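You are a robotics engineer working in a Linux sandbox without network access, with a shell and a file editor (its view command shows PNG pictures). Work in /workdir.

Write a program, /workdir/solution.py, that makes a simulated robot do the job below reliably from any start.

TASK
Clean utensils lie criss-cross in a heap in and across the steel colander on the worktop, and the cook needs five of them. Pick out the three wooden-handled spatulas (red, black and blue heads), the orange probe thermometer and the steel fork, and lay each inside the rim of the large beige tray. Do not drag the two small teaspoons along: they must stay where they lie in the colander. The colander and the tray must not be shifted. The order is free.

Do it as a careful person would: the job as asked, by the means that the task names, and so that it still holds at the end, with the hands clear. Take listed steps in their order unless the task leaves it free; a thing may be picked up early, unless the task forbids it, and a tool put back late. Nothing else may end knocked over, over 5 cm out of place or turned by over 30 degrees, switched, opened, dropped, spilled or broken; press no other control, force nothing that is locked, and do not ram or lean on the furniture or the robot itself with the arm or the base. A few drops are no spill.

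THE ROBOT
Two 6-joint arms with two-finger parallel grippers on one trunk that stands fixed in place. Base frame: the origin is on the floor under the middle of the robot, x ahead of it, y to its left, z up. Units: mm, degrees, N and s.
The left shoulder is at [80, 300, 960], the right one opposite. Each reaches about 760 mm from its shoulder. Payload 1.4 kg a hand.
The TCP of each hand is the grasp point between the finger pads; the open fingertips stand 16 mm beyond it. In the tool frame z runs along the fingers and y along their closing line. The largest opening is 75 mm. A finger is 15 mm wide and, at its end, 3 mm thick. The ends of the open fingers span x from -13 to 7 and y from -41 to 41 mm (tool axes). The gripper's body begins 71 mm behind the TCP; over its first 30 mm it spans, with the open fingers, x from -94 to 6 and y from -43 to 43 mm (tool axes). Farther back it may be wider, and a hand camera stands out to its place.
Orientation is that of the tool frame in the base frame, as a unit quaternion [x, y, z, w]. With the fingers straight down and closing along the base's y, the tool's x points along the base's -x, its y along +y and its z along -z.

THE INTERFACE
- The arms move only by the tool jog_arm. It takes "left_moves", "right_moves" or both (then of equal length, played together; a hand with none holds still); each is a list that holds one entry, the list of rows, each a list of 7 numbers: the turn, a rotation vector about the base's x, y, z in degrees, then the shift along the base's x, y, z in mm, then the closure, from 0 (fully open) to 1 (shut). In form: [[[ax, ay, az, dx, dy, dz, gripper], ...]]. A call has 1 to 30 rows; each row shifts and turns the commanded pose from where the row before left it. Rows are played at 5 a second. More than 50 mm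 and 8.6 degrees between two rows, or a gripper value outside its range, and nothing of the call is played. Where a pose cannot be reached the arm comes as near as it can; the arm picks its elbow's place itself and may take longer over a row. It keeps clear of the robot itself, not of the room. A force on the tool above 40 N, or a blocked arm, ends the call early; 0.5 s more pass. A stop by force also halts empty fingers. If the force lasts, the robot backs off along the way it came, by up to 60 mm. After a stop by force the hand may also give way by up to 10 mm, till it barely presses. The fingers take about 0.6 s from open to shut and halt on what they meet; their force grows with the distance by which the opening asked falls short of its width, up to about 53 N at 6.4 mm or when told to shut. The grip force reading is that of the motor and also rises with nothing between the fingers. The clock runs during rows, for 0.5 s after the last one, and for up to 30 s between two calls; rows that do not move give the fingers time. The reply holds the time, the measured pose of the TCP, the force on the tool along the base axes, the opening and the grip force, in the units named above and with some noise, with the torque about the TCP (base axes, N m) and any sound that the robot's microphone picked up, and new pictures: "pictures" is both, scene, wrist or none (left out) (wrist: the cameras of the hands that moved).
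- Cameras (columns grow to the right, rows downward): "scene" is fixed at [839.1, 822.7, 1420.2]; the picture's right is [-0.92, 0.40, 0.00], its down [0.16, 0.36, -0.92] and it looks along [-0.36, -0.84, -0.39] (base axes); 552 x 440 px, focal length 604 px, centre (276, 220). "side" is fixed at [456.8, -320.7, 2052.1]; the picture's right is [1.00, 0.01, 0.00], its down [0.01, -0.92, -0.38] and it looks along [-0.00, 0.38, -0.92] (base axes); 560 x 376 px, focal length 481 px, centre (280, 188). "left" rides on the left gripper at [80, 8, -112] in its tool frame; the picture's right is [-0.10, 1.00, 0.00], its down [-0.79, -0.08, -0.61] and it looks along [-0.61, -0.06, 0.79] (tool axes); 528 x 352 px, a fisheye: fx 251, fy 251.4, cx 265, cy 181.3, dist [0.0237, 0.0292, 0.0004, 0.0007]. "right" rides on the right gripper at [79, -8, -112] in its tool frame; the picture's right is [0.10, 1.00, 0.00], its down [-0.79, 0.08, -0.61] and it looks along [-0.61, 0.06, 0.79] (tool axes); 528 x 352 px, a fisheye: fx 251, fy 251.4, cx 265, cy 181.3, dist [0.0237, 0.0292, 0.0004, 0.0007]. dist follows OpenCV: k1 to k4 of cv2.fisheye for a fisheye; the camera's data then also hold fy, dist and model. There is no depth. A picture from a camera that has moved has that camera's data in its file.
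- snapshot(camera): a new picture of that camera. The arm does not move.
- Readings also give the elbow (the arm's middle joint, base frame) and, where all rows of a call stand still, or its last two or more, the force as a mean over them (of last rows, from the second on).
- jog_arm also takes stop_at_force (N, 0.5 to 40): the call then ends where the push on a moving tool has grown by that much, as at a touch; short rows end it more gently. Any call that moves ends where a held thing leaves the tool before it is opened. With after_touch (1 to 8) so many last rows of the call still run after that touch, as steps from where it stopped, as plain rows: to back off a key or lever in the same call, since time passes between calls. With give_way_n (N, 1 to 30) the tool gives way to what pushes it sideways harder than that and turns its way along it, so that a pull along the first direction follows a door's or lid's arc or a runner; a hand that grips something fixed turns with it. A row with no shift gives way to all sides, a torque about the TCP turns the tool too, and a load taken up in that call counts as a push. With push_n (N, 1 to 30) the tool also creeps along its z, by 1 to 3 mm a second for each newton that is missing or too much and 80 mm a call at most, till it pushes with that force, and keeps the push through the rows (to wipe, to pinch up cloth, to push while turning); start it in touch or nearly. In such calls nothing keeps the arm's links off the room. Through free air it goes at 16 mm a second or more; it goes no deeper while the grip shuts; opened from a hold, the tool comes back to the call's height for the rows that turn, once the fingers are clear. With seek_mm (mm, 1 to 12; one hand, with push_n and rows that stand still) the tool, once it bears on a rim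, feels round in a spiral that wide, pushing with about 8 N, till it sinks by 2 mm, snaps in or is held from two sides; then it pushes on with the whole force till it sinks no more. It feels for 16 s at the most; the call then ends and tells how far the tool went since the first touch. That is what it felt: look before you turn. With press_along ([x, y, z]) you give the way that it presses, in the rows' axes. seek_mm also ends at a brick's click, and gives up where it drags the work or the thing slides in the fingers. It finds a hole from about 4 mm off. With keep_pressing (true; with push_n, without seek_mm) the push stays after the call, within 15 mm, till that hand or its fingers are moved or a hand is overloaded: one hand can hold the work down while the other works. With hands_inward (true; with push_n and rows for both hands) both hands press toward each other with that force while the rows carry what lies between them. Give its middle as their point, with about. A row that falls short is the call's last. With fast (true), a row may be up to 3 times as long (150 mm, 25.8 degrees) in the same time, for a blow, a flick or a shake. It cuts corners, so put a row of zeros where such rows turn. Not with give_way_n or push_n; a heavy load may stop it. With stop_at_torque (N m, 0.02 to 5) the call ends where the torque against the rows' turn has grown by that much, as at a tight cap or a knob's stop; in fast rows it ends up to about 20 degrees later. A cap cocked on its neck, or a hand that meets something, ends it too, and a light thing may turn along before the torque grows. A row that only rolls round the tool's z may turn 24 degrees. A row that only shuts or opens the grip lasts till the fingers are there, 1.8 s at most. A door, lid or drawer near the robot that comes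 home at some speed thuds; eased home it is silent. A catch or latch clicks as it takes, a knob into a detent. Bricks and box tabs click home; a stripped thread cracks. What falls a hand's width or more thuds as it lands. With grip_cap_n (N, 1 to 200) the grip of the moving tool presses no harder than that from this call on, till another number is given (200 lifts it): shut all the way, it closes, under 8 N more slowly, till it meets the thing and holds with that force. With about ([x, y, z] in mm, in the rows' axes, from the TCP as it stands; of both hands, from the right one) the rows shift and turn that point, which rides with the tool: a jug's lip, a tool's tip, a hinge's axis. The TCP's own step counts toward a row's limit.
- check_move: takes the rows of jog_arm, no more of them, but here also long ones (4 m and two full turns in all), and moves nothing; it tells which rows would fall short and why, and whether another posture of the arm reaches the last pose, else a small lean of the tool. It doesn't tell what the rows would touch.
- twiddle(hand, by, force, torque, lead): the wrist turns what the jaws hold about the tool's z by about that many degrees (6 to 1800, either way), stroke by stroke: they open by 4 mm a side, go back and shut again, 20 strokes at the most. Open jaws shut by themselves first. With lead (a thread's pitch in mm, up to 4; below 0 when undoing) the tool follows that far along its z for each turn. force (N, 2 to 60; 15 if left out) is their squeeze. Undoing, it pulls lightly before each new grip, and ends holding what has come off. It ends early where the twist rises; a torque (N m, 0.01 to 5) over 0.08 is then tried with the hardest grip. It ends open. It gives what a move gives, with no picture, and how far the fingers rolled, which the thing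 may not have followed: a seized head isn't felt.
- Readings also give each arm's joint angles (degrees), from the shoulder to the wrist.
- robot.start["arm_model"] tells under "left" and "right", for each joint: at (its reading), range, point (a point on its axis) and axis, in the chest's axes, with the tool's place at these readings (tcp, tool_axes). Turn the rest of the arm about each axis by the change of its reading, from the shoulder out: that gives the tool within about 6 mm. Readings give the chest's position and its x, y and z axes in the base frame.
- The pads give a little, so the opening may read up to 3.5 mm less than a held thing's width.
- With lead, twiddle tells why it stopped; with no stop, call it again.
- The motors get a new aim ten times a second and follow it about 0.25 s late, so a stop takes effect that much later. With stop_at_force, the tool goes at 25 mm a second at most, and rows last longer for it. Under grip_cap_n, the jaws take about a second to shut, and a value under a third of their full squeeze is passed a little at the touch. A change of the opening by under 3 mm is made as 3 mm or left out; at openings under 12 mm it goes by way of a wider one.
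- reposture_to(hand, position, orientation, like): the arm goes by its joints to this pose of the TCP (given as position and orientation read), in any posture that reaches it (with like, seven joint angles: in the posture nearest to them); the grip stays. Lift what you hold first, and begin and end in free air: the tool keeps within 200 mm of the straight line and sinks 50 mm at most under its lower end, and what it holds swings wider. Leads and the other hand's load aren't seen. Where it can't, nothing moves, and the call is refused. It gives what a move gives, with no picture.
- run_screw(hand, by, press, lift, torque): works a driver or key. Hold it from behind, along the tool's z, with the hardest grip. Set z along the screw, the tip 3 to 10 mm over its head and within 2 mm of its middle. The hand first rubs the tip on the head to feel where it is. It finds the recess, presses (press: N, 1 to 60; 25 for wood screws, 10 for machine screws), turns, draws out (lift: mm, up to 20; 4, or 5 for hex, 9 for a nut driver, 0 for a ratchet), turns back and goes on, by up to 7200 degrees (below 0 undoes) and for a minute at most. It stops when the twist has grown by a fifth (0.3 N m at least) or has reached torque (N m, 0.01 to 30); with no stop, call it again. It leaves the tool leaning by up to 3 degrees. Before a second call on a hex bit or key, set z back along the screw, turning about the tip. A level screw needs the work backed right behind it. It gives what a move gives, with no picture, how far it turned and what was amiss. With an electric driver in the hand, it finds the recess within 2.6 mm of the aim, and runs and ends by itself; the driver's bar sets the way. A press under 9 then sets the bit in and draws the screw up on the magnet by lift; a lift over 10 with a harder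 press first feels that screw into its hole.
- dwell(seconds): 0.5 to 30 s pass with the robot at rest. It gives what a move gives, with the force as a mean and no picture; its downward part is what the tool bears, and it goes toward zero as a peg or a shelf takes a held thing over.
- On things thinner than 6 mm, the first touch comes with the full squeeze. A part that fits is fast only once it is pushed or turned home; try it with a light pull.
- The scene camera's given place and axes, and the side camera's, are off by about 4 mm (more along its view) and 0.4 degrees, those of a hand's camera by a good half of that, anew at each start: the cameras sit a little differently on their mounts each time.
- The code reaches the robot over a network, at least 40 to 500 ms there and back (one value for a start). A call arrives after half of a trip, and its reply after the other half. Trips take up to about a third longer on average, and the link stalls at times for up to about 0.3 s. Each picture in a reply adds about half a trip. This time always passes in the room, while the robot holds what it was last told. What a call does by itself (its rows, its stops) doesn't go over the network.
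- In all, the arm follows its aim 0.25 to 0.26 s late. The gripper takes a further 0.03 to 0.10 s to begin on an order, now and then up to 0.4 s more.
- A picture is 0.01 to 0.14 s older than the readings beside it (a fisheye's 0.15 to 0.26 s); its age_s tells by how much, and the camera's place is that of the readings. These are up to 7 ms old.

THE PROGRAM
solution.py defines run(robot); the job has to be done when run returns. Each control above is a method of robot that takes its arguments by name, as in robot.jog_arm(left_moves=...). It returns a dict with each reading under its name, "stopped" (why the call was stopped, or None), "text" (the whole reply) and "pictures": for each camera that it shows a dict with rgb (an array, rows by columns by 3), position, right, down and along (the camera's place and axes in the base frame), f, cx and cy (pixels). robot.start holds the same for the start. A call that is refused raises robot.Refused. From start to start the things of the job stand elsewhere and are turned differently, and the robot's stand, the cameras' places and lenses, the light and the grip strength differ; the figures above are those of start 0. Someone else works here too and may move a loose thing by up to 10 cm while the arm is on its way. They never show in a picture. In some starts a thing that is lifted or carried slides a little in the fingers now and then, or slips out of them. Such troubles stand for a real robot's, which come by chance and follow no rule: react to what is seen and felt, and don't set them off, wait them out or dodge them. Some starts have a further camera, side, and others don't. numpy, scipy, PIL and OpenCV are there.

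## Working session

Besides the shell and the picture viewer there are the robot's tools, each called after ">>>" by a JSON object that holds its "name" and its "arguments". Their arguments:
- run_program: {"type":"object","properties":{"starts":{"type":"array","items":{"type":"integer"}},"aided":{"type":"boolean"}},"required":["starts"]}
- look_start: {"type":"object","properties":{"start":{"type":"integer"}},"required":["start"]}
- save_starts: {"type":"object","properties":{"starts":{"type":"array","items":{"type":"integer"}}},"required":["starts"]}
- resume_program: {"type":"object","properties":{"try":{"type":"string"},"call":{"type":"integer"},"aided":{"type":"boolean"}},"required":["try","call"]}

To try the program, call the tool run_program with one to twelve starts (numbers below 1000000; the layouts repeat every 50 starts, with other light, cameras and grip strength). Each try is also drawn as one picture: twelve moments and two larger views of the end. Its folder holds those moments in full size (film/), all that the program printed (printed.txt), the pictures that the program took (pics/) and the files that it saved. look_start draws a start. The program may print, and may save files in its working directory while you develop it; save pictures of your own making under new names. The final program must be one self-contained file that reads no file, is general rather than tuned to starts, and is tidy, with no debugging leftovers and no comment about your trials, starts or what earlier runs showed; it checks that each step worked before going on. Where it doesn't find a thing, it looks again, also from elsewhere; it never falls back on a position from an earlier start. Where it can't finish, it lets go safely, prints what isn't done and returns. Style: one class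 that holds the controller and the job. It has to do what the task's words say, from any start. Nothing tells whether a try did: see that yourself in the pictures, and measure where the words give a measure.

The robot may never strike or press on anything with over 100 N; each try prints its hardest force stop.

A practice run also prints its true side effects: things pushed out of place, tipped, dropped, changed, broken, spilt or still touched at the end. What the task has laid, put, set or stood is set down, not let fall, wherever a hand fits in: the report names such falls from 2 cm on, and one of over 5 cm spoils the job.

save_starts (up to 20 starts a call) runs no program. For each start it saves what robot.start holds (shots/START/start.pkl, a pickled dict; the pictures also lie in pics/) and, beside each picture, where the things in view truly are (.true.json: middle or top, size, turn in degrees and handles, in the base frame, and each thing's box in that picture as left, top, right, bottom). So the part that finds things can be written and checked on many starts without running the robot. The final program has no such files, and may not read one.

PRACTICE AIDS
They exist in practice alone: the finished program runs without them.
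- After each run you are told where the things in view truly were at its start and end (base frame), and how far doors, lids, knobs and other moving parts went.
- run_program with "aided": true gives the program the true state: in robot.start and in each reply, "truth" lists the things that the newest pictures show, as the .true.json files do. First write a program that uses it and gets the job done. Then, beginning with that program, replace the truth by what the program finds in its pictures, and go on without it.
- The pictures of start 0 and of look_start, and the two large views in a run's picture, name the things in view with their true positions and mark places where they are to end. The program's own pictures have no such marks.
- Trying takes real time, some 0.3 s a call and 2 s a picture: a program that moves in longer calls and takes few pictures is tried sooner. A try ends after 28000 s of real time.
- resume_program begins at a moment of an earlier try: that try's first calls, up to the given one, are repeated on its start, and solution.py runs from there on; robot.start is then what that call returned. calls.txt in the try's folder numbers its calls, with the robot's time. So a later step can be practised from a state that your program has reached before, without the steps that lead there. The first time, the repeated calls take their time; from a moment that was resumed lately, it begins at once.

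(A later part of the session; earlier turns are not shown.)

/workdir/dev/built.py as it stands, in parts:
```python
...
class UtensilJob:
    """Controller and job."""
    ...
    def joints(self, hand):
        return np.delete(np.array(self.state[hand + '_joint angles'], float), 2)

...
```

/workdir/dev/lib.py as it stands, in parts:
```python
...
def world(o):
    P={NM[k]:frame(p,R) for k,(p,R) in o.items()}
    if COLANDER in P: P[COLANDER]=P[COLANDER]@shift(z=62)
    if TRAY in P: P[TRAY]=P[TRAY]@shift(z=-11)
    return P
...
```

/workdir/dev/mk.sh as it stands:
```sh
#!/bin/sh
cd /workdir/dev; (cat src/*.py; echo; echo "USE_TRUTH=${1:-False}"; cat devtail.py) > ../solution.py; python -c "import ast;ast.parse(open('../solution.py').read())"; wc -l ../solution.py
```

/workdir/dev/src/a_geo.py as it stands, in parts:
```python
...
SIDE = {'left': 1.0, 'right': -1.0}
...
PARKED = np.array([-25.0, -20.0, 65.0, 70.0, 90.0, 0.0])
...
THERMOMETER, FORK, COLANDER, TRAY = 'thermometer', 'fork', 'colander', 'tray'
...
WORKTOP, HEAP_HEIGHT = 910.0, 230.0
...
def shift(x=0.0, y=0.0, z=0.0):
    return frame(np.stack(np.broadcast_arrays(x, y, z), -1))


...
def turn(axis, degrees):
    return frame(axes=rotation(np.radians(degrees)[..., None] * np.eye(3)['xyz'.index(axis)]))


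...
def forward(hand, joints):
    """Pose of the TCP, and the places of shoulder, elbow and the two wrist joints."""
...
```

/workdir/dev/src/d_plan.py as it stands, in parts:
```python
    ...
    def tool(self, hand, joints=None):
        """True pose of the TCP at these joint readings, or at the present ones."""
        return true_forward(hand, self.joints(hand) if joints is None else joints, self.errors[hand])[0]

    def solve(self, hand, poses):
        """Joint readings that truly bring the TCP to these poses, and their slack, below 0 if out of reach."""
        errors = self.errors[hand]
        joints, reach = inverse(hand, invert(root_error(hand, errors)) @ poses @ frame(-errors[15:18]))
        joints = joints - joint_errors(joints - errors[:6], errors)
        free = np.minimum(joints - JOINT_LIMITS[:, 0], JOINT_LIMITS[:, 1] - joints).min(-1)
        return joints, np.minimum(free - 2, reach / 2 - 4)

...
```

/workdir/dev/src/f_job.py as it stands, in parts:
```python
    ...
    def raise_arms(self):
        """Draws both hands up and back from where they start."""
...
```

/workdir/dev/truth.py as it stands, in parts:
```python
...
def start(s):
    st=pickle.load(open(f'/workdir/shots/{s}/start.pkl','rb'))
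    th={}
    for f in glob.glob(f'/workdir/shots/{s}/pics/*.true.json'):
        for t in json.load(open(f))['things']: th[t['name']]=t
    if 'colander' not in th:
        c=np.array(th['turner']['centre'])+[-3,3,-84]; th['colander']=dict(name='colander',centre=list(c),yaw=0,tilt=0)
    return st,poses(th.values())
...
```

```bash
cd /workdir/dev; cat src/d_plan.py src/e_move.py
```

```text
    # Planning.

    def tool(self, hand, joints=None):
        """True pose of the TCP at these joint readings, or at the present ones."""
        return true_forward(hand, self.joints(hand) if joints is None else joints, self.errors[hand])[0]

    def solve(self, hand, poses):
        """Joint readings that truly bring the TCP to these poses, and their slack, below 0 if out of reach."""
        errors = self.errors[hand]
        joints, reach = inverse(hand, invert(root_error(hand, errors)) @ poses @ frame(-errors[15:18]))
        joints = joints - joint_errors(joints - errors[:6], errors)
        free = np.minimum(joints - JOINT_LIMITS[:, 0], JOINT_LIMITS[:, 1] - joints).min(-1)
        return joints, np.minimum(free - 2, reach / 2 - 4)

    def arm_spheres(self, hand, joints, gap, load=None):
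        pose, links = true_forward(hand, joints, self.errors[hand])
        spheres = gripper_spheres(gap) if load is None else np.vstack([gripper_spheres(gap), load])
        steps = np.linspace(0, 3, 13)[2:, None]
        centres = np.maximum(1 - np.abs(steps - np.arange(4)), 0) @ links
        arm = np.concatenate([centres, np.full(centres.shape[:-1] + (1,), 46.0)], -1)
        return np.concatenate([moved(pose, spheres), arm], -2)

    def clearance(self, spheres, skip=(), ground=np.inf):
        """Smallest gap between each set of spheres and the scene, whose ground is no higher than given."""
        points = spheres[..., :3].astype(np.float32)
        if TRAY not in self.pose or COLANDER not in self.pose:
            return (points[..., 2] - spheres[..., 3] - np.where(points[..., 0] > 230, WORKTOP + HEAP_HEIGHT, 0)).min(-1)
        local = {name: apply(invert(pose).astype(np.float32), points) for name, pose in self.pose.items()
                 if name not in skip}
        floor, stand = self.pose[TRAY][2, 3], self.pose[COLANDER][2, 3] - COLANDER_HEIGHT
        by_colander = np.hypot(local[COLANDER][..., 0], local[COLANDER][..., 1]) < 2 * COLANDER_REACH
        level = np.minimum(np.where(by_colander, max(stand, floor + 5), floor + 5), ground)
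        over_tray = beyond_outline(SHAPES[TRAY][0], local[TRAY]) < 0
        gaps = np.where(over_tray, local[TRAY][..., 2], points[..., 2] - level)
        for name in local:
            gaps = np.minimum(gaps, distance(name, local[name]))
        return (gaps - spheres[..., 3]).min(-1)

    def lowest(self, name):
        spheres = moved(self.pose[name], utensil_spheres(name))
        return (spheres[:, 2] - spheres[:, 3]).min()

    def grasps(self, hand, name, grip):
        """Ways to take a utensil where it lies: the tool's pose in its frame before and after closing, and the cost."""
        low = np.array([grip.first, -grip.roll, -grip.skew, -15, 3])
        high = np.array([grip.last, grip.roll, grip.skew, 90, 9])
        tries = np.c_[self.rng.uniform(low, high, (12000, 5)), self.rng.choice((0, 180), 12000)]
        ground, found = self.lowest(name), np.zeros((0, 7))
        for spread in (0.06, 0.03, 0.015, 0):
            poses = self.pose[name] @ hold_pose(*tries.T)
            stages = [poses, backed_off(poses, APPROACH / 3), backed_off(poses, APPROACH), shift(z=LIFT) @ poses]
            joints, slack = self.solve(hand, np.stack(stages))
            able = np.nonzero(slack.min(0) > 0)[0][:500]
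            if len(able):
                along, roll, skew, lean, depth, flip = tries[able].T
                room = self.clearance(self.arm_spheres(hand, joints[:3, able], opening(grip.width)), ground=ground).min(0)
                shut = moved(hold_pose(along, roll, 0, lean, depth, flip), gripper_spheres(grip.width + 3))
                room = np.minimum(room, 20 * (distance(name, shut[..., :3]) - shut[..., 3]).min(-1))
                costs = (grip.cost + ((along - BALANCE[name]) / 100) ** 2 + 2 * (roll / grip.roll) ** 2 + (skew / 12) ** 2
                         + (lean / 90) ** 2 + ((depth - 5) / 5) ** 2 + shortfall(slack[:, able].min(0), 3))
                found = np.vstack([found, np.c_[tries[able], costs + 10 * shortfall(room, 10) + 100 * (room < 2)]])
            if not len(found):
                break
            tries = found[self.rng.choice(np.argsort(found[:, 6])[:30], 900), :6]
            tries[:, :5] = np.clip(self.rng.normal(tries[:, :5], spread * (high - low)), low, high)
        found = found[found[:, 6] < 100]
        found = found[np.argsort(found[:, 6] + 5 * self.rng.random(len(found)))[:300]]
        along, roll, skew, lean, depth, flip, costs = found.T
        return hold_pose(along, roll, skew, lean, depth, flip), hold_pose(along, roll, 0, lean, depth, flip), costs

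    def slots(self, name):
        """Level poses on the tray's floor for a utensil, with their costs. Spatulas keep to three lanes."""
        spheres, long = utensil_spheres(name), name not in (THERMOMETER, FORK)
        headings = np.add.outer((0, 180), np.arange(-12, 13, 3)) if long else np.arange(0, 360, 10)
        x, y, heading = grid(np.arange(-84, 85, 14), np.arange(-100, 101, 4), headings)
        slots = shift(x, y) @ turn('z', heading)
        inside = -(beyond_outline(SHAPES[TRAY][0], apply(slots, spheres[:, :3])) + spheres[:, 3]).max(-1) - TRAY_WALL
        able = inside > 2
        slots, inside, y, askew = self.pose[TRAY] @ slots[able], inside[able], y[able], np.abs(np.sin(np.radians(heading[able])))
        costs = 4 * shortfall(inside, 10) + 2 * askew
        if long:
            away = unit((self.pose[TRAY] - self.pose[COLANDER])[:3, 3] * [1, 1, 0])
            costs += (80 - (slots - self.pose[TRAY])[:, :3, 3] @ away) / 50
            costs += np.minimum((np.abs(y[:, None] - TRAY_LANES).min(-1) / 5) ** 2 + (askew / 0.05) ** 2, 10)
            costs += 4 * ((np.abs(y) < 40) & (slots[:, 0, 0] < 0))
        lying = moved(slots @ shift(z=-SHAPES[name][0].z0), utensil_spheres(name, 1 if name == THERMOMETER else 2))
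        height = np.zeros(len(slots))
        for other in UTENSILS:
            if other in self.pose and other != name:
                room = (distance(other, apply(invert(self.pose[other]), lying[..., :3])) - lying[..., 3]).min(-1)
                costs += np.where(room < 3, 100 if other == THERMOMETER else 20, 3 * shortfall(room, 12))
                height = np.where(room < 3, np.maximum(height, 2 * SHAPES[other][0].z1), height)
        return slots @ shift(z=height), costs

    def placement(self, hand, name, width, holds, costs):
        """The cheapest way to lay a utensil down from one of these holds.

        The hand may come down steeper or flatter than it holds the utensil, which then pivots between the
        pads as its lower end meets the floor."""
        index, roll, pivot = grid(np.arange(len(holds)), np.arange(-24, 25, 8), np.arange(-48, 49, 8))
        rests = turn('x', roll) @ holds[index] @ pivoted(pivot)
        fingers, load = gripper_spheres(release_gap(width)), utensil_spheres(name)
        height = np.maximum(TIP_GAP + depth_below(rests, fingers), depth_below(turn('x', roll), load))
        fall = height + SHAPES[name][0].z0
        costs = costs[index] + (roll / 20) ** 2 + np.abs(pivot) / 16 + (pivot != 0) + (np.maximum(fall - 11, 0) / 2.5) ** 2
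        rests = shift(z=height) @ rests
        tips = np.array([(SHAPES[name][0].x0, 0, 0), (SHAPES[name][1].x1, 0, 0)])
        swings = apply(invert(holds[index] @ pivoted(pivot)), tips) - apply(invert(holds[index]), tips)
        end = (swings @ rests[:, 2, :3, None])[..., 0].argmax(-1)
        swing = swings[np.arange(len(end)), end]
        slots, slot_costs = self.slots(name)
        if not len(costs):
            return None
        rest = self.rng.choice(len(costs), 100000, p=softmin(costs, 2.5))
        slot = self.rng.choice(len(slots), len(rest), p=softmin(slot_costs, 3.0))
        rest, slot = np.divmod(np.unique(rest * len(slots) + slot), len(slots))
        poses = slots[slot] @ rests[rest]
        hovers = shift(z=HOVER) @ poses @ frame(swing[rest])
        joints, slack = self.solve(hand, np.stack([poses, hovers, backed_off(poses, APPROACH)]))
        slack = slack.min(0)
        totals = costs[rest] + slot_costs[slot] + shortfall(slack, 3)
        if self.held:
            totals += np.linalg.norm((joints[1] - self.joints(hand)) * JOINT_WEIGHTS, axis=-1).clip(0, 100) / 40
        order = np.argsort(np.where(slack > 0, totals, np.inf))[:min((slack > 0).sum(), 8000)]
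        best = None
        for batch in (order[k:k + 400] for k in range(0, len(order), 400)):
            if best and totals[batch[0]] >= best.cost:
                break
            spheres = self.arm_spheres(hand, joints[:2, batch], release_gap(width))
            spheres[..., 2] += 6 * (spheres[..., 3] < 3.5)
            room = self.clearance(spheres, skip=[name]).min(0)
            final = np.where(room > 3, totals[batch] + 10 * shortfall(room, 8), np.inf)
            if final.min() < (best.cost if best else np.inf):
                k = batch[final.argmin()]
                best = SimpleNamespace(cost=final.min(), index=index[rest[k]], pose=poses[k], hover=hovers[k], pivot=pivot[rest[k]],
                                       tip=tips[end[rest[k]]],
                                       slot=slots[slot[k]], dbg=(roll[rest[k]], fall[rest[k]], costs[rest[k]], slot_costs[slot[k]], slack[k], room[final.argmin()]))
        return best

    def plan_pick(self, name):
        """The cheapest grasp, counting what it takes to lay the utensil down from it or to hand it over."""
        plans = []
        for hand in SIDE:
            for grip in GRIPS[name]:
                entries, holds, costs = self.grasps(hand, name, grip)
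                if len(costs) and costs.min() < min([plan.cost for plan in plans], default=np.inf):
                    direct = self.placement(hand, name, grip.width, holds, costs)
                    cost, k = (direct.cost, direct.index) if direct else (100 + costs.min(), costs.argmin())
                    for j in np.r_[costs.argmin(), self.rng.choice(len(costs), 4)]:
                        if costs[j] + HANDOVER_COST < min([cost] + [plan.cost for plan in plans]):
                            swap = self.plan_handover(hand, name, holds[j], grip.width)
                            if swap and costs[j] + swap.cost < cost:
                                cost, k = costs[j] + swap.cost, j
                                break
                    plans.append(SimpleNamespace(hand=hand, cost=cost, entry=entries[k], hold=holds[k], width=grip.width, dbg=costs[k]))
        return min(plans, key=lambda plan: plan.cost, default=None)

    def plan_handover(self, giver, name, held, width):
        """Where the hands can meet, and how the other one takes the utensil so that it can lay it down."""
        taker, grip, count = OTHER[giver], GRIPS[name][0], 60000
        along, lean, flip = grid(np.linspace(grip.first, grip.last, 9), (24, 33, 42), (0, 180))
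        holds = hold_pose(along, 0 * along, 0, lean, PAD_DEPTH - 1, flip)
        apart = sphere_gap(moved(holds, gripper_spheres(opening(grip.width))), moved(held, gripper_spheres(width + 16)))
        shut = moved(holds, gripper_spheres(grip.width + 3))
        usable = np.nonzero((apart > 20) & ((distance(name, shut[..., :3]) - shut[..., 3]).min(-1) > 0))[0]
        if not len(usable):
            return None
        index = self.rng.choice(usable, count)
        middle = self.pose[TRAY][:3, 3] + [-30, 30, 170]
        offset, tilt = self.rng.normal(0, (90, 130, 45), (count, 3)), self.rng.normal(0, 20, (2, count))
        meetings = frame(middle + offset) @ turn('z', self.rng.uniform(0, 360, count)) @ turn('y', tilt[0]) @ turn('x', tilt[1])
        giving, spare = self.solve(giver, meetings @ held)
        taking, slack = self.solve(taker, np.stack([meetings @ holds[index], backed_off(meetings @ holds[index], APPROACH)]))
        slack = np.minimum(spare, slack.min(0))
        costs = (((along[index] - BALANCE[name]) / 100) ** 2 + 2 * shortfall(apart[index], 60) + 3 * shortfall(slack, 10)
                 + ((offset / (150, 200, 150)) ** 2).sum(-1) + ((tilt / 40) ** 2).sum(0))
        k = np.argsort(np.where(slack > 3, costs, np.inf))[:min((slack > 3).sum(), 500)]
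        if not len(k):
            return None
        one = self.arm_spheres(giver, giving[k], width + 16, moved(invert(held), utensil_spheres(name)))
        two = self.arm_spheres(taker, taking[1, k], opening(grip.width))
        room = np.minimum(self.clearance(one, skip=[name]), self.clearance(two, skip=[name]))
        k = k[(room > 30) & (sphere_gap(one, two) > 10)]
        k = k[np.unique(index[k], return_index=True)[1]]
        place = self.placement(taker, name, grip.width, holds[index[k]], costs[k])
        if place is None:
            return None
        k = k[place.index]
        return SimpleNamespace(hand=taker, cost=place.cost + HANDOVER_COST - 2, entry=holds[index[k]], hold=holds[index[k]],
                               width=grip.width, meeting=giving[k], dbg=(meetings[k, :3, 3], apart[index[k]], slack[k]))

    def room(self, hand, joints):
        """Clearance of an arm and its load at these joint readings, also from the other arm."""
        holding = self.held and self.held.hand == hand
        load = moved(invert(self.held.hold), utensil_spheres(self.held.name)) if holding else None
        spheres = self.arm_spheres(hand, joints, self.gap(hand), load)
        room = self.clearance(spheres, skip=[self.held.name] if holding else ())
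        other = self.arm_spheres(OTHER[hand], self.joints(OTHER[hand]), self.gap(OTHER[hand]))
        return np.minimum(room, sphere_gap(spheres.astype(np.float32), other[other[:, 3] > 8].astype(np.float32)))

    def route(self, hand, goal):
        """Joint readings at the corners of a clear way to the goal."""
        ends = np.stack([self.joints(hand), goal])
        first, last = self.room(hand, ends)
        blend = np.maximum(1 - np.abs(np.linspace(0, 3, 31)[:, None] - np.arange(4)), 0)
        paths = np.linspace(*ends, 4)[None]
        for spread in (20, 20, 12, 12, 6, 6, 0):
            joints = blend @ paths
            way = np.cumsum(np.linalg.norm(np.diff(joints, axis=1, prepend=joints[:, :1]) * JOINT_WEIGHTS * 3, axis=-1), -1)
            need = np.minimum(MARGIN, np.minimum(first + 0.2 * way, last + 0.2 * (way[:, -1:] - way)))
            room = self.room(hand, joints)
            lack = np.maximum(need - room, 0)
            order = np.argsort(way[:, -1] / 30 + lack.sum(-1) + 3 * lack.max(-1))
            if lack[order[0]].max() < 2 and (len(paths) == 1 or spread < 20) or not spread:
                break
            paths = paths[np.r_[order[0], self.rng.choice(order[:6], 59)]]
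            noise = self.rng.normal(0, spread, (59, 2, 6)) * self.rng.random((59, 1, 1)) + self.rng.normal(0, spread / 2, (59, 1, 6))
            paths[1:, 1:3] += noise / JOINT_WEIGHTS
            paths[1:, 1:3] = np.clip(paths[1:, 1:3], JOINT_LIMITS[:, 0] + [4, 4, 28, 4, 4, 4], JOINT_LIMITS[:, 1] - 4)
        if room[order[0]].min() < min(first - 1, last - 1, 8):
            raise Trouble('no clear way for the %s arm' % hand)
        return paths[order[0], 1:]

    def vantage(self, hand, target, reach, before=()):
        """Joint readings at which the hand's camera looks down on a point, from another side than before."""
        low, high = JOINT_LIMITS[:, 0] + [70, 40, 28, 5, 10, 5], JOINT_LIMITS[:, 1] - [90, 20, 30, 5, 10, 5]
        tries = self.rng.uniform(low, high, (40000, 6))
        for spread in (8, 4, 0):
            cameras = self.tool(hand, tries) @ self.mounts[hand]
            sight, local = target - cameras[:, :3, 3], apply(invert(cameras), target[None])[:, 0]
            across, down = np.degrees(np.arctan2(local[:, :2], local[:, 2:])).T
            costs = ((across / 15) ** 2 + ((down + 20) / 6) ** 2 + (np.log(np.linalg.norm(sight, axis=-1) / reach) / 0.2) ** 2
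                     + 12 * (1 + unit(sight)[:, 2]) + np.linalg.norm((tries - self.joints(hand)) * JOINT_WEIGHTS, axis=-1) / 150)
            for view in before:
                costs += 4 * np.exp(((unit(sight) @ unit(target - view.pose[:3, 3])) - 1) / 0.08)
            best = np.argsort(costs)[:400]
            wrists = forward(hand, tries[best])[0][:, :3, 3]
            costs = costs[best] + np.maximum(MARGIN + 10 - self.room(hand, tries[best]), 0) + np.maximum(220 - wrists[:, 0], 0)
            best = tries[best[np.argsort(costs)[:20]]]
            tries = np.clip(self.rng.normal(best, spread / JOINT_WEIGHTS, (200, 20, 6)).reshape(-1, 6), low, high)
        return best[0]

    # Moving.

    def jog(self, hand, steps, **options):
        rows = [[*map(float, step), float(self.closure[hand])] for step in steps]
        for k in range(0, len(rows), 30):
            self.state = self.robot.jog_arm(**{hand + '_moves': [rows[k:k + 30]]}, **options)
            if self.state['stopped']:
                raise Trouble('the %s arm was stopped: %s' % (hand, self.state['stopped']))

    def set_gap(self, hand, gap):
        self.closure[hand] = 1 - gap / FULL_GAP
        self.jog(hand, np.zeros((3, 6)))

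    def follow(self, hand, corners, pace):
        """Moves from the present joint readings through these, by at most pace mm a row."""
        corners = np.vstack([self.joints(hand), corners])
        joints = np.vstack([np.linspace(a, b, 60) for a, b in zip(corners, corners[1:])])
        poses = forward(hand, joints)[0]
        steps = twist_between(poses[:-1], poses[1:])
        sizes = np.maximum(np.linalg.norm(steps[:, :3], axis=-1), 220 * np.linalg.norm(steps[:, 3:], axis=-1))
        way = np.r_[0, np.cumsum(sizes + 1e-9)]
        marks = np.linspace(0, way[-1], 2 + int(way[-1] / pace))
        poses = forward(hand, np.stack([np.interp(marks, way, angles) for angles in joints.T], -1))[0]
        steps = twist_between(poses[:-1], poses[1:])
        self.jog(hand, np.c_[np.degrees(steps[:, 3:]), steps[:, :3]])

    def travel(self, hand, goal):
        for _ in range(3):
            if np.abs(goal - self.joints(hand)).max() < 2.5:
                return
            self.follow(hand, self.route(hand, goal), 26)

    def glide(self, hand, pose, pace=8):
        """Moves the TCP straight to a true pose."""
        start = self.tool(hand)
        joints, slack = self.solve(hand, nudge(start, np.linspace(0, 1, 5)[1:, None] * twist_between(start, pose)))
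        if slack[-1] < -3:
            raise Trouble('a pose is out of reach of the %s arm' % hand)
        self.follow(hand, joints, pace)

    def settle(self, hand, pose, tolerance=1.2, tries=4):
        """Glides to a pose and takes up what the soft joints leave over."""
        for _ in range(tries):
            miss = twist_between(self.tool(hand), pose)
            if np.linalg.norm(miss * [1, 1, 1, 60, 60, 60]) < tolerance:
                return
            self.glide(hand, pose)
```

```bash
cd /workdir/dev; cat src/f_job.py devtail.py lib.py truth.py
```

```text
    # The job.

    def park(self, hand):
        self.travel(hand, PARKED)

    def view_from(self, hand, target, reach, before=()):
        self.park(OTHER[hand])
        self.travel(hand, self.vantage(hand, target, reach, before))
        return self.look([hand])

    def nearest_hand(self, point):
        return min(SIDE, key=lambda hand: np.linalg.norm(point - ARM_ROOT[hand]))

    def raise_arms(self):
        """Draws both hands up and back from where they start."""
        for hand in SIDE:
            pose = self.tool(hand)
            joints = self.solve(hand, shift(z=max(WORKTOP + 125 - pose[2, 3], 0)) @ pose)[0]
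            joints[3] = min(joints[3], PARKED[3])
            self.follow(hand, [np.r_[joints[0], PARKED[1:]] if pose[2, 3] > WORKTOP + 100 else joints], 26)
            self.follow(hand, [np.r_[joints[0], PARKED[1:]], PARKED], 26)

    def survey(self):
        """Calibrates both arms on the heap and finds the things."""
        views, heap = self.look(self.fixed), None
        saved = self.errors, self.covariance
        for x, y in ((560, 120), (560, -120), (480, 380), (480, -380), (680, 0)):
            spot = np.array([x, y, WORKTOP + 100]) if heap is None else heap
            for hand in SIDE:
                views += self.view_from(hand, spot, 380, views[len(self.fixed):])
                self.errors, self.covariance = saved[0], saved[1].copy()
                places = self.register(views)
                spot = heap = np.mean(list(places.values()), 0) if len(places) > 1 else heap
                spot = np.array([x, -y, WORKTOP + 100]) if heap is None else heap
            if heap is not None and len(views) >= len(self.fixed) + 4:
                self.digest(views, [RED, BLUE, BLACK, COLANDER, TRAY])
                if COLANDER in self.pose and TRAY in self.pose:
                    return
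                self.pose = {}
        raise Trouble('the colander and the tray were not found')

    def inspect(self, target, hand=None, count=1, wanted=UTENSILS[:4], reach=300):
        hand, views = hand or self.nearest_hand(target), []
        for _ in range(count):
            views += self.view_from(hand, target, reach, views)
        return self.digest(views + self.look(self.fixed), wanted)

    def in_tray(self, name):
        if name not in self.pose:
            return False
        spheres = moved(invert(self.pose[TRAY]) @ self.pose[name], utensil_spheres(name))
        return (beyond_outline(SHAPES[TRAY][0], spheres) + spheres[:, 3]).max() < -6 and spheres[:, 2].max() < 45

    def burden(self, name):
        """How many utensils lie over this one."""
        rising = moved(shift(z=np.arange(8, 100, 4)) @ self.pose[name], utensil_spheres(name))
        return sum((distance(other, apply(invert(self.pose[other]), rising[..., :3])) < 0).any()
                   for other in UTENSILS if other != name and other in self.pose)

    def take(self, name, plan):
        """Closes a hand on a utensil, with two looks on the way in."""
        hand, planned = plan.hand, self.pose[name]
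        self.set_gap(hand, opening(plan.width))
        self.travel(hand, self.solve(hand, backed_off(planned @ plan.entry, APPROACH))[0])
        for way, cameras in ((APPROACH, [hand] + self.fixed), (APPROACH / 2.2, [hand])):
            self.settle(hand, backed_off(self.pose[name] @ plan.entry, way), 2)
            self.digest(self.look(cameras))
            if name not in self.pose or separation(name, self.pose[name], planned) > 15:
                raise Trouble('the %s is not where it was' % name)
        self.settle(hand, backed_off(self.pose[name] @ plan.entry, APPROACH / 2.6))
        self.settle(hand, self.pose[name] @ plan.entry, tries=3)
        self.set_gap(hand, 0)
        if self.gap(hand) < 0.3 * plan.width - 0.5:
            raise Trouble('the fingers missed the %s' % name)

    def pick(self, name):
        plan = self.plan_pick(name)
        if plan is None:
            raise Trouble('no grasp reaches the %s' % name)
        self.park(OTHER[plan.hand])
        self.take(name, plan)
        self.held = SimpleNamespace(hand=plan.hand, name=name, hold=plan.hold, width=plan.width)
        self.glide(plan.hand, shift(z=LIFT) @ self.tool(plan.hand), 5)
        self.loosen([other for other in UTENSILS if other in self.pose and not self.in_tray(other)], 4)
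        self.check_hold()

    def check_hold(self):
        self.digest(self.look([self.held.hand] + self.fixed))

    def let_go(self, hand, width):
        self.set_gap(hand, release_gap(width))
        self.glide(hand, backed_off(self.tool(hand), APPROACH))

    def hand_over(self, plan):
        giver = self.held
        self.travel(giver.hand, plan.meeting)
        self.check_hold()
        self.take(giver.name, plan)
        self.held = SimpleNamespace(hand=plan.hand, name=giver.name, hold=plan.hold, width=plan.width)
        self.let_go(giver.hand, giver.width + 9)
        self.park(giver.hand)
        self.check_hold()

    def lay(self, place):
        """Lowers the held utensil till its lower end meets the floor, swings it down about that end, and lets go."""
        held = self.held
        tips = apply(invert(held.hold @ pivoted(np.linspace(0, place.pivot, 2 + abs(place.pivot) // 8))), place.tip[None])[:, 0]
        poses = place.pose @ frame(tips[-1] - tips)
        self.settle(held.hand, shift(z=14) @ poses[0], 2)
        if place.pivot:
            self.follow(held.hand, self.solve(held.hand, shift(z=8) @ poses)[0], 8)
            self.settle(held.hand, shift(z=8) @ place.pose, 2, 2)
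        self.settle(held.hand, place.pose, 1.5, 2)
        self.held = None
        self.assume(held.name, place.slot @ shift(z=-SHAPES[held.name][0].z0), np.r_[6, 4, 2, 0.05, 0.02, 0.04])
        self.let_go(held.hand, held.width)

    def deliver(self):
        """Brings the held utensil over the tray, by way of the other hand if that is better, and lays it down."""
        swaps, looked = 0, False
        for _ in range(8):
            held = self.held
            place = self.placement(held.hand, held.name, held.width, held.hold[None], np.zeros(1))
            if swaps < 2 and (place is None or place.cost > HANDOVER_COST + 3):
                swap = self.plan_handover(held.hand, held.name, held.hold, held.width)
                if swap and (place is None or swap.cost < place.cost - 2 * looked):
                    self.hand_over(swap)
                    swaps, looked = swaps + 1, False
                    continue
            if place is None:
                continue
            hover = self.solve(held.hand, place.hover)[0]
            near = looked and np.abs((hover - self.joints(held.hand)) * JOINT_WEIGHTS).max() < 20
            self.travel(held.hand, hover)
            if near:
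                return self.lay(place)
            self.check_hold()
            looked = True
        raise Trouble('no way to lay down the %s' % held.name)

    def work(self):
        self.raise_arms()
        self.survey()
        self.inspect(self.pose[TRAY][:3, 3])
        for _ in range(8):
            left = [name for name in UTENSILS if not self.in_tray(name)]
            if not left:
                return
            if {RED, BLUE, BLACK} & set(left):
                self.inspect(self.pose[COLANDER][:3, 3])
            else:
                self.inspect(self.pose[COLANDER][:3, 3] - [0, 0, 40], count=3, wanted=UTENSILS, reach=230)
            name = min((name for name in left if name in self.pose), key=lambda name: (self.burden(name), -self.pose[name][2, 3]))
            self.pick(name)
            self.deliver()
            self.inspect(self.pose[TRAY][:3, 3])


import pickle, time, traceback
_N={'silicone spatula':RED,'turner':BLACK,'dough scraper':BLUE,'probe thermometer':THERMOMETER,'fork':FORK,'colander':COLANDER,'serving tray':TRAY}
np.set_printoptions(precision=1,suppress=True,linewidth=220)
def _hd(h):
    z=h[:3,2]; return 'u%.0f lean%.0f roll%.0f skew%.0f off%s'%(h[0,3]+PAD_DEPTH*z[0],np.degrees(np.arcsin(z[0])),np.degrees(np.arcsin(h[2,1])),np.degrees(np.arcsin(h[0,1])),(h[:3,3]+PAD_DEPTH*z)[1:])
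class Dev(UtensilJob):
    def __init__(s,robot):
        s.f=open('log.txt','w'); s.rec=[]; s.t0=time.time(); s.truth={}; s.ncall=0
        outer=s
        class R:
            start=robot.start
            def __getattr__(r,k):
                if k=='Refused': return robot.Refused
                def call(**a):
                    x=getattr(robot,k)(**a); outer.ncall+=1
                    for t in x.get('truth') or []: outer.truth[_N.get(t['name'],t['name'])]=t
                    return x
                return call
        super().__init__(R())
    def L(s,*a): print('[%d %.0f]'%(s.ncall,time.time()-s.t0),*a,file=s.f,flush=True)
    def jog(s,hand,steps,**o):
        try: super().jog(hand,steps,**o)
        finally:
            t=s.state['text']; F=np.array(s.state[hand+'_contact_force'])
            if s.state['stopped'] or 'short' in t or 'sound' in t or np.linalg.norm(F)>17: s.L('  JOG',hand,s.state['stopped'],F,[l for l in t.split('\n') if not l.startswith(('left_','right_','chest','time'))][:4])
    def set_gap(s,hand,gap):
        super().set_gap(hand,gap); s.L('  gap',hand,gap,'->',s.gap(hand),s.state[hand+'_gripper_force'])
    def settle(s,hand,pose,*a,**k):
        n=s.ncall; super().settle(hand,pose,*a,**k); m=twist_between(s.tool(hand),pose); s.L('  settle',s.ncall-n,m[:3],np.degrees(m[3:]),'F',s.state[hand+'_contact_force'])
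    def locate(s,name,views,expected):
        old=s.judge(name,views,expected) if expected is not None else None; before=s.pose.get(name)
        if name==FORK and FORK in s.truth and expected is None and USE_TRUTH:
            t=s.truth[FORK]; s.assume(FORK,frame(np.array(t['centre'])+s.pose[COLANDER][:3,3]-[0,0,62]-s.truth[COLANDER]['centre'])@turn('z',t['yaw'])@turn('y',-t['tilt']),np.r_[1,1,1,.02,.01,.01]); return False
        if name==FORK and USE_TRUTH: s.txt+=' fork%.2f/%.1f'%(old.quality,old.shown); return False
        r=super().locate(name,views,expected); now=s.pose.get(name)
        s.txt+=' %s%s%s%s'%(name[:3],'%.2f/%.1f'%(old.quality,old.shown) if old else '','' if now is before else ('LOST' if now is None else '>NEW%.2f(%s)'%(s.judge(name,views,now).quality,'' if before is None else round(separation(name,now,before)))),'' if r else '?')
        return r
    def digest(s,views,wanted=()):
        s.txt=''; rec=dict(call=s.ncall,views=[(v.camera,v.lens,v.state) for v in views],wanted=wanted,errors=s.errors,pose=dict(s.pose),cov=s.covariance.copy(),held=s.held and dict(vars(s.held)),state=s.nopic(),truth=dict(s.truth))
        r=super().digest(views,wanted); rec.update(after=dict(s.pose),poses=[v.pose for v in views]); s.rec.append(rec)
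        s.L('D%d'%(len(s.rec)-1),''.join(v.camera[0] for v in views),s.txt,'| '+_hd(s.held.hold) if s.held else '')
        return r
    def nopic(s): return {k:v for k,v in s.state.items() if k not in('pictures','text','truth')}
    def make_view(s,c,p):
        v=super().make_view(c,p); v.state=s.nopic(); return v
    def take(s,name,plan):
        s.L('TAKE',name,plan.hand,'w',plan.width,'cost %.1f'%plan.cost,_hd(plan.entry)); super().take(name,plan)
    def lay(s,p):
        sl=invert(s.pose[TRAY])@p.slot; s.L('LAY cost %.1f piv %d'%(p.cost,p.pivot),np.array(p.dbg),sl[:3,3],'%.0f'%np.degrees(np.arctan2(sl[1,0],sl[0,0]))); super().lay(p)
def run(robot):
    j=Dev(robot)
    try: j.work()
    except Exception: j.L(traceback.format_exc()); print(traceback.format_exc()[-300:])
    j.L('END',{n:(p[:3,3].round(),j.in_tray(n) if n in UTENSILS else '') for n,p in j.pose.items()})
    pickle.dump((robot.start,j.rec),open('log.pkl','wb'))
import sys,time,pickle,glob,os; sys.path.insert(0,'/workdir/dev')
import truth
SRC=''.join(open(f).read() for f in sorted(glob.glob('/workdir/dev/src/*.py')))
open('/workdir/dev/built.py','w').write(SRC)
from built import *
np.set_printoptions(precision=2,suppress=True,linewidth=200)
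NM={'red':RED,'blue':BLUE,'black':BLACK,'thermometer':THERMOMETER,'fork':FORK,'colander':COLANDER,'tray':TRAY}
def world(o):
    P={NM[k]:frame(p,R) for k,(p,R) in o.items()}
    if COLANDER in P: P[COLANDER]=P[COLANDER]@shift(z=62)
    if TRAY in P: P[TRAY]=P[TRAY]@shift(z=-11)
    return P
def err(a,b,name=None):
    if name==COLANDER: return np.linalg.norm(a[:3,3]-b[:3,3])
    e=np.array([[-120.,0,0],[120,0,0]]); d=np.linalg.norm(apply(a,e)-apply(b,e),axis=1).max()
    return min(d,np.linalg.norm(apply(a,e)-apply(b,-e),axis=1).max()) if name==TRAY else d
def draw(j,v,z=1.5,poses=None,dots=1):
    im=cv2.resize((255*(v.lens['rgb'][...,::-1]/255)**.75*(.6+.4*v.free[...,None])).astype(np.uint8),None,fx=z,fy=z,interpolation=cv2.INTER_CUBIC)
    for n,P in (j.pose if poses is None else poses).items():
        for part in template(n,7):
            W,px,_=j.contour(v,part,P)
            for u in px[np.abs(px).max(1)<3000]: cv2.circle(im,tuple(np.round((u*z-.5)*8).astype(int)),6*dots,(0,255,0) if n!=FORK else (255,0,255),-1,cv2.LINE_AA,3)
    return im
def tile(ims,nc):
    h=max(i.shape[0] for i in ims); w=max(i.shape[1] for i in ims)
    ims=[cv2.copyMakeBorder(i,0,h-i.shape[0],0,w-i.shape[1],0) for i in ims]; ims+=[ims[0]*0]*(-len(ims)%nc)
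    return np.vstack([np.hstack(ims[i:i+nc]) for i in range(0,len(ims),nc)])
import json,glob,pickle
import numpy as np
from scipy.spatial.transform import Rotation as Rot
NAMES={'silicone spatula':'red','turner':'black','dough scraper':'blue','probe thermometer':'thermometer','fork':'fork','colander':'colander','serving tray':'tray'}
def start(s):
    st=pickle.load(open(f'/workdir/shots/{s}/start.pkl','rb'))
    th={}
    for f in glob.glob(f'/workdir/shots/{s}/pics/*.true.json'):
        for t in json.load(open(f))['things']: th[t['name']]=t
    if 'colander' not in th:
        c=np.array(th['turner']['centre'])+[-3,3,-84]; th['colander']=dict(name='colander',centre=list(c),yaw=0,tilt=0)
    return st,poses(th.values())
def poses(things):
    out={}
    for t in things:
        n=NAMES.get(t['name'])
        if not n: continue
        pitch={'red':t['tilt'],'black':0.9,'blue':2.9,'thermometer':0.5 if t['tilt']<10 else -t['tilt'],'fork':-t['tilt']}.get(n,0)
        if t['tilt']==0: pitch=0
        out[n]=(np.array(t['centre'],float),Rot.from_euler('ZY',[t['yaw'],pitch],degrees=True).as_matrix())
    return out
```

View /workdir/start0/pics/000_scene.png

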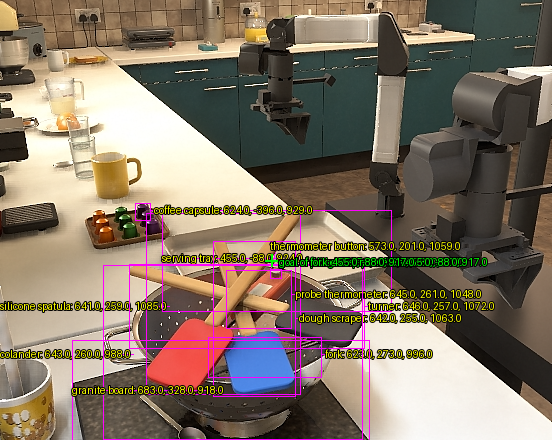

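```bash
cd /workdir/dev; cat > t5.py <<'E'
from lib import *
for s in range(50):
    st,o=truth.start(s); P=world(o)
    print(s,P[COLANDER][:3,3].round(),P[TRAY][:3,3].round() if TRAY in P else None,np.round(st['left_position']),np.round(st['right_position']),np.round(np.delete(st['left_joint angles'],2)),'side' in st['pictures'])
E
python t5.py
```

```text
0 [ 643.  260. 1050.] [455. -88. 913.] [ 306.  301. 1033.] [ 236. -460. 1034.] [-0.  5. 87. 88. 90. -0.] True
1 [ 606.  160. 1050.] [ 455. -188.  913.] [ 303.  300. 1032.] [ 238. -462. 1034.] [ 0.  5. 88. 88. 90. -0.] True
2 [ 570.   91. 1050.] [ 505. -188.  913.] [ 306.  301. 1033.] [ 237. -462. 1034.] [ 0.  5. 87. 88. 90. -0.] True
3 [ 570.  180. 1050.] [ 505. -138.  913.] [305. 298. 888.] [ 293. -376.  884.] [  0.   8. 118.  54.  90.  -0.] True
4 [ 658.  110. 1050.] [ 505. -238.  913.] [ 307.  302. 1034.] [ 237. -463. 1035.] [-0.  5. 87. 87. 90. -0.] True
5 [ 582.  210. 1050.] [ 455. -138.  913.] [ 304.  302. 1033.] [ 237. -463. 1034.] [-0.  5. 87. 88. 90. -0.] True
6 [ 522.  260. 1050.] [505. -88. 913.] [293. 376. 880.] [ 306. -300.  884.] [-15.   8. 120.  53.  90. -16.] True
7 [ 532.  210. 1050.] [ 505. -138.  913.] [293. 378. 884.] [ 291. -378.  884.] [-15.   7. 119.  53.  90. -16.] True
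8 [ 602.  110. 1050.] [ 605. -238.  913.] [397. 300. 886.] [ 307. -300.  885.] [ 0. 27. 93. 60. 90. -0.] True
9 [ 570.  241. 1050.] [ 505. -138.  913.] [290. 376. 889.] [ 294. -378.  884.] [-16.   7. 118.  55.  90. -16.] True
10 [ 621.  210. 1050.] [ 505. -138.  913.] [306. 302. 885.] [ 292. -378.  885.] [ -0.   8. 118.  54.  90.  -0.] True
11 [ 668.  210. 1050.] [ 505. -138.  913.] [305. 300. 885.] [ 294. -376.  884.] [ -0.   8. 118.  54.  90.  -0.] True
12 [ 518.  160. 1050.] [ 505. -188.  913.] [ 309.  301. 1033.] [ 237. -463. 1035.] [-0.  5. 87. 87. 90. -0.] True
13 [ 570.  146. 1050.] [ 505. -138.  913.] [302. 300. 887.] [ 293. -376.  884.] [ -0.   8. 118.  55.  90.  -0.] True
14 [ 617.  160. 1050.] [ 655. -188.  913.] [305. 300. 885.] [ 309. -299.  885.] [ -0.   8. 118.  54.  90.  -0.] True
15 [ 611.  110. 1050.] [ 605. -238.  913.] [397. 301. 885.] [ 307. -299.  884.] [-0. 27. 93. 60. 90. -0.] True
16 [ 567.  210. 1050.] [ 605. -138.  913.] [307. 300. 885.] [ 306. -299.  884.] [ -0.   8. 118.  54.  90.  -0.] True
17 [ 570.  113. 1050.] [ 505. -188.  913.] [ 306.  300. 1033.] [ 238. -462. 1034.] [ 0.  5. 87. 88. 90. -0.] True
18 [ 570.  160. 1050.] [ 455. -188.  913.] [ 306.  300. 1033.] [ 238. -461. 1034.] [ 0.  5. 87. 88. 90. -0.] True
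19 [ 645. -140. 1050.] [ 455. -488.  913.] [498. 300. 885.] [ 307. -299. 1035.] [ 0. 52. 51. 77. 90. -0.] True
20 [ 636.  110. 1050.] [ 605. -238.  913.] [398. 300. 885.] [ 307. -298.  884.] [ 0. 27. 93. 60. 90. -0.] True
21 [ 599.  110. 1050.] [ 605. -238.  913.] [398. 299. 885.] [ 306. -299.  884.] [ 0. 27. 93. 60. 90. -0.] True
22 [ 412.  210. 1050.] [ 455. -138.  913.] [ 242.  468. 1035.] [ 236. -463. 1034.] [-36.   1.  91.  86.  90. -36.] True
23 [ 409.  210. 1050.] [ 455. -138.  913.] [ 237.  462. 1035.] [ 237. -464. 1035.] [-36.   1.  91.  88.  90. -36.] True
24 [ 619.  160. 1050.] [ 655. -188.  913.] [306. 300. 885.] [ 307. -300.  884.] [ -0.   8. 118.  54.  90.  -0.] True
25 [ 585.  160. 1050.] [ 655. -188.  913.] [307. 300. 885.] [ 306. -299.  885.] [  0.   8. 118.  53.  90.  -0.] True
26 [ 577.  160. 1050.] [ 455. -188.  913.] [ 235.  460. 1035.] [ 236. -460. 1035.] [-36.   1.  91.  88.  90. -36.] True
27 [ 601.  160. 1050.] [ 655. -188.  913.] [305. 302. 884.] [ 308. -300.  884.] [ -0.   8. 118.  54.  90.  -0.] True
28 [ 595.  210. 1050.] [ 605. -138.  913.] [305. 300. 885.] [ 307. -302.  884.] [ -0.   8. 118.  54.  90.  -0.] True
29 [ 570.  147. 1050.] [ 505. -238.  913.] [ 305.  301. 1033.] [ 238. -462. 1034.] [-0.  5. 87. 88. 90. -0.] True
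30 [ 632.  210. 1050.] [ 455. -138.  913.] [ 303.  300. 1033.] [ 238. -463. 1035.] [-0.  5. 88. 88. 90. -0.] True
31 [ 529.  160. 1050.] [ 505. -188.  913.] [ 306.  300. 1033.] [ 237. -463. 1034.] [ 0.  5. 87. 88. 90. -0.] True
32 [ 641.  210. 1050.] [ 505. -138.  913.] [306. 301. 885.] [ 293. -378.  885.] [  0.   8. 118.  54.  90.  -0.] True
33 [ 605.  160. 1050.] [ 655. -188.  913.] [307. 300. 885.] [ 306. -300.  884.] [ -0.   8. 118.  54.  90.  -0.] True
34 [ 618.  260. 1050.] [505. -88. 913.] [302. 300. 890.] [ 306. -300.  885.] [ -0.   8. 118.  56.  90.  -0.] True
35 [ 611.  160. 1050.] [ 655. -188.  913.] [307. 300. 886.] [ 307. -301.  884.] [ -0.   8. 118.  54.  90.  -0.] True
36 [ 691.  210. 1050.] [ 505. -138.  913.] [305. 299. 887.] [ 294. -376.  884.] [  0.   8. 118.  54.  90.  -0.] True
37 [ 570.  138. 1050.] [ 505. -138.  913.] [306. 301. 885.] [ 293. -378.  884.] [  0.   8. 118.  54.  90.  -0.] True
38 [ 510.  160. 1050.] [ 505. -188.  913.] [ 306.  302. 1033.] [ 238. -460. 1034.] [-0.  5. 87. 88. 90. -0.] True
39 [ 650.  160. 1050.] [ 455. -188.  913.] [ 306.  302. 1034.] [ 239. -465. 1035.] [-0.  5. 87. 88. 90. -0.] True
40 [ 528.  110. 1048.] [ 605. -238.  913.] [305. 300. 886.] [ 307. -300.  885.] [ -0.   8. 118.  54.  90.  -0.] True
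41 [ 528.  160. 1050.] [ 505. -188.  913.] [ 306.  298. 1033.] [ 248. -472. 1034.] [ 0.  5. 87. 88. 90. -0.] True
42 [ 617.  110. 1050.] [ 505. -238.  913.] [ 305.  301. 1033.] [ 238. -461. 1034.] [ 0.  5. 87. 88. 90. -0.] True
43 [ 616.  160. 1050.] [ 655. -188.  913.] [305. 301. 884.] [ 303. -302.  884.] [ -0.   8. 118.  54.  90.  -0.] True
44 [ 645.  110. 1050.] [ 505. -238.  913.] [ 305.  302. 1033.] [ 237. -463. 1035.] [-0.  5. 88. 88. 90. -0.] True
45 [ 446.  210. 1050.] [ 505. -138.  913.] [ 237.  463. 1034.] [ 292. -378.  885.] [-36.   1.  91.  88.  90. -36.] True
46 [ 637.  160. 1050.] [ 505. -188.  913.] [ 304.  300. 1033.] [ 237. -462. 1034.] [ 0.  5. 88. 88. 90. -0.] True
47 [ 527.  110. 1048.] [ 605. -238.  913.] [308. 300. 884.] [ 307. -299.  884.] [  0.   8. 118.  53.  90.  -0.] True
48 [ 472.  210. 1050.] [ 505. -138.  913.] [291. 377. 884.] [ 292. -378.  884.] [-15.   8. 119.  54.  90. -16.] True
49 [ 472.  210. 1050.] [ 505. -138.  913.] [293. 378. 884.] [ 292. -376.  884.] [-15.   7. 119.  53.  90. -16.] True
```

```bash
cd /workdir/dev; python - <<'E'
import re
p='src/f_job.py'; s=open(p).read()
a=s.index('    def raise_arms'); b=s.index('    def survey')
s=s[:a]+'''    def raise_arms(self):
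        """Draws both hands straight up from where they start, tipping the fingers outward, and parks them."""
        for hand in SIDE:
            start, way = self.tool(hand), np.linspace(0, 1, 6)[1:]
            poses = shift(z=way * (WORKTOP + HEAP_HEIGHT - start[2, 3])) @ start @ turn('y', -35 * way)
            self.follow(hand, np.vstack([self.solve(hand, poses)[0], PARKED]), 26)

'''+s[b:]
open(p,'w').write(s)
E
cat > t5.py <<'E'
from lib import *
class R: pass
print(forward('left',PARKED)[0])
for s in (0,3,8,19,22):
    st,o=truth.start(s); r=R(); r.start=st; j=UtensilJob(r)
    def follow(hand,c,pace):
        c=np.vstack([j.joints(hand),c]); J=np.vstack([np.linspace(a,b,2 if k<len(c)-2 else 5)[1:] for k,(a,b) in enumerate(zip(c,c[1:]))])
        print(s,hand,' '.join('%d,%d,%d(%d)'%(*forward(hand,q)[0][:3,3],q[3]) for q in J))
    j.follow=follow; j.raise_arms()
E
python t5.py; ./mk.sh True
```

```text
[[  -0.38   -0.42    0.82  295.36]
 [  -0.18    0.91    0.38  409.75]
 [  -0.91   -0.     -0.42 1282.28]
 [   0.      0.      0.      1.  ]]
0 left 306,300,1054(86) 306,300,1076(84) 306,300,1097(82) 306,300,1118(80) 306,300,1140(77) 314,328,1173(75) 315,357,1208(73) 308,384,1244(71) 295,409,1282(70)
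0 right 235,-460,1054(88) 235,-460,1076(89) 235,-460,1097(89) 235,-460,1118(90) 235,-460,1140(91) 253,-454,1166(85) 270,-444,1199(80) 285,-429,1238(75) 295,-409,1282(70)
3 left 305,298,938(59) 305,298,988(64) 305,298,1039(69) 305,298,1089(73) 305,298,1140(77) 313,326,1173(75) 314,355,1208(73) 308,383,1244(71) 295,409,1282(70)
3 right 292,-376,935(59) 292,-376,986(65) 292,-376,1037(70) 292,-376,1088(75) 292,-376,1140(80) 298,-387,1171(77) 301,-396,1206(75) 300,-404,1243(72) 295,-409,1282(70)
8 left 397,299,936(62) 397,299,987(64) 397,299,1038(68) 397,299,1089(71) 397,299,1140(74) 382,334,1177(73) 360,366,1213(72) 330,391,1248(71) 295,409,1282(70)
8 right 307,-300,935(58) 307,-300,986(64) 307,-300,1037(68) 307,-300,1088(73) 307,-300,1140(77) 314,-328,1173(75) 315,-356,1208(73) 308,-384,1244(71) 295,-409,1282(70)
19 left 498,299,935(74) 498,299,986(74) 498,299,1037(76) 498,299,1088(78) 498,299,1139(83) 459,343,1190(80) 409,377,1231(76) 353,399,1261(73) 295,409,1282(70)
19 right 306,-298,1055(59) 306,-298,1076(56) 306,-298,1097(53) 306,-298,1118(49) 306,-298,1140(44) 309,-326,1182(51) 309,-354,1220(57) 304,-382,1254(63) 295,-409,1282(70)
22 left 242,467,1056(86) 242,467,1077(86) 242,467,1098(86) 242,467,1119(87) 242,467,1140(87) 258,459,1168(83) 274,447,1201(78) 287,430,1239(74) 295,409,1282(70)
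22 right 236,-462,1055(87) 236,-462,1076(88) 236,-462,1097(88) 236,-462,1118(89) 236,-462,1140(90) 254,-456,1167(85) 271,-445,1200(80) 286,-430,1238(75) 295,-409,1282(70)
1215 ../solution.py
```

```bash
cd /workdir/dev; sed -i "s/turn('y', -35 \* way)/turn('y', -45 * way)/" src/f_job.py; python t5.py | grep -E "^(0|22) "; ./mk.sh True
```

```text
0 left 306,300,1054(84) 306,300,1076(80) 306,300,1097(76) 306,300,1118(71) 306,300,1140(65) 312,328,1176(66) 312,356,1212(67) 306,384,1248(68) 295,409,1282(70)
0 right 235,-460,1054(87) 235,-460,1076(86) 235,-460,1097(85) 235,-460,1118(85) 235,-460,1140(85) 251,-454,1166(81) 268,-444,1198(77) 284,-429,1237(73) 295,-409,1282(70)
22 left 242,467,1056(84) 242,467,1077(83) 242,467,1098(82) 242,467,1119(82) 242,467,1140(81) 257,459,1167(78) 272,447,1200(75) 286,430,1239(72) 295,409,1282(70)
22 right 236,-462,1055(86) 236,-462,1076(85) 236,-462,1097(85) 236,-462,1118(84) 236,-462,1139(83) 252,-456,1166(80) 269,-445,1199(76) 284,-429,1238(73) 295,-409,1282(70)
1215 ../solution.py
```

>>> {"name": "run_program", "arguments": {"starts": [12], "aided": true}}

```text
start 12: the program ran to its end; ended at 110 s after 50 calls; force stops 0; side effects: none; picture: runs/006_start12/film.png
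truly, at the start (base frame, mm): silicone spatula middle [517.0, 160.0, 1084.0], turned 40.0 degrees; serving tray middle [505.0, -188.0, 924.0], turned 0.0 degrees; turner middle [521.0, 157.0, 1072.0], turned 130.0 degrees; dough scraper middle [517.0, 155.0, 1063.0], turned 80.0 degrees; probe thermometer middle [520.0, 161.0, 1048.0], turned 40.0 degrees; fork middle [498.0, 173.0, 996.0], turned 142.0 degrees; thermometer button middle [448.0, 101.0, 1059.0], slid to -0.0 (shut 0.0, open 4.0); colander middle [518.0, 160.0, 988.0], turned 0.0 degrees; teaspoon middle [520.0, 161.0, 953.0], turned 20.0 degrees; granite board middle [558.0, 228.0, 918.0], turned 0.0 degrees; dishwasher program dial middle [373.0, -425.0, 777.0], turned to 0.0 degrees (shut 0.0, open 240.0); dishwasher power button middle [382.0, -366.0, 771.0], slid to -0.0 (shut 0.0, open 2.0); washing machine program dial middle [431.0, 152.0, 776.0], turned to -0.0 degrees (shut 0.0, open 315.0); teaspoon middle [608.0, 160.0, 930.0], turned 110.0 degrees; washing machine soap drawer middle [522.0, 330.0, 770.0], slid to 0.0 (shut 0.0, open 200.0); dishwasher start button middle [382.0, -704.0, 771.0], slid to -0.0 (shut 0.0, open 2.0)
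truly, at the end (base frame, mm): silicone spatula middle [517.0, 160.0, 1084.0], turned 40.0 degrees; serving tray middle [505.0, -188.0, 924.0], turned 0.0 degrees; turner middle [521.0, 157.0, 1072.0], turned 130.0 degrees; dough scraper middle [517.0, 155.0, 1063.0], turned 80.0 degrees; probe thermometer middle [520.0, 161.0, 1048.0], turned 40.0 degrees; fork middle [498.0, 173.0, 996.0], turned 142.0 degrees; thermometer button middle [448.0, 101.0, 1059.0], slid to -0.0 (shut 0.0, open 4.0); colander middle [518.0, 160.0, 988.0], turned 0.0 degrees; teaspoon middle [520.0, 161.0, 953.0], turned 20.0 degrees; teaspoon middle [608.0, 160.0, 930.0], turned 110.0 degrees; granite board middle [558.0, 228.0, 918.0], turned 0.0 degrees
truly, parts that move: thermometer button slides from 0 (shut) to 4 (open) mm: -0 at the start, -0 to -0 on the way, -0 at the end; dishwasher program dial turns from 0 (shut) to 240 (open) degrees: 0 at the start, 0 to 0 on the way, 0 at the end; dishwasher power button slides from 0 (shut) to 2 (open) mm: -0 at the start, -0 to -0 on the way, -0 at the end; washing machine program dial turns from 0 (shut) to 315 (open) degrees: -0 at the start, -0 to -0 on the way, -0 at the end; washing machine soap drawer slides from 0 (shut) to 200 (open) mm: 0 at the start, 0 to 0 on the way, 0 at the end; dishwasher start button slides from 0 (shut) to 2 (open) mm: -0 at the start, -0 to -0 on the way, -0 at the end
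(plan.entry)); super().take(name,plan)
                                                                                     ~~~~~~~~~~~~^^^^^^^^^^^
  File "solution.py", line 1069, in take
    raise Trouble('the %s is not where it was' % name)
<run_path>.Trouble: the red spatula is not where it was
```

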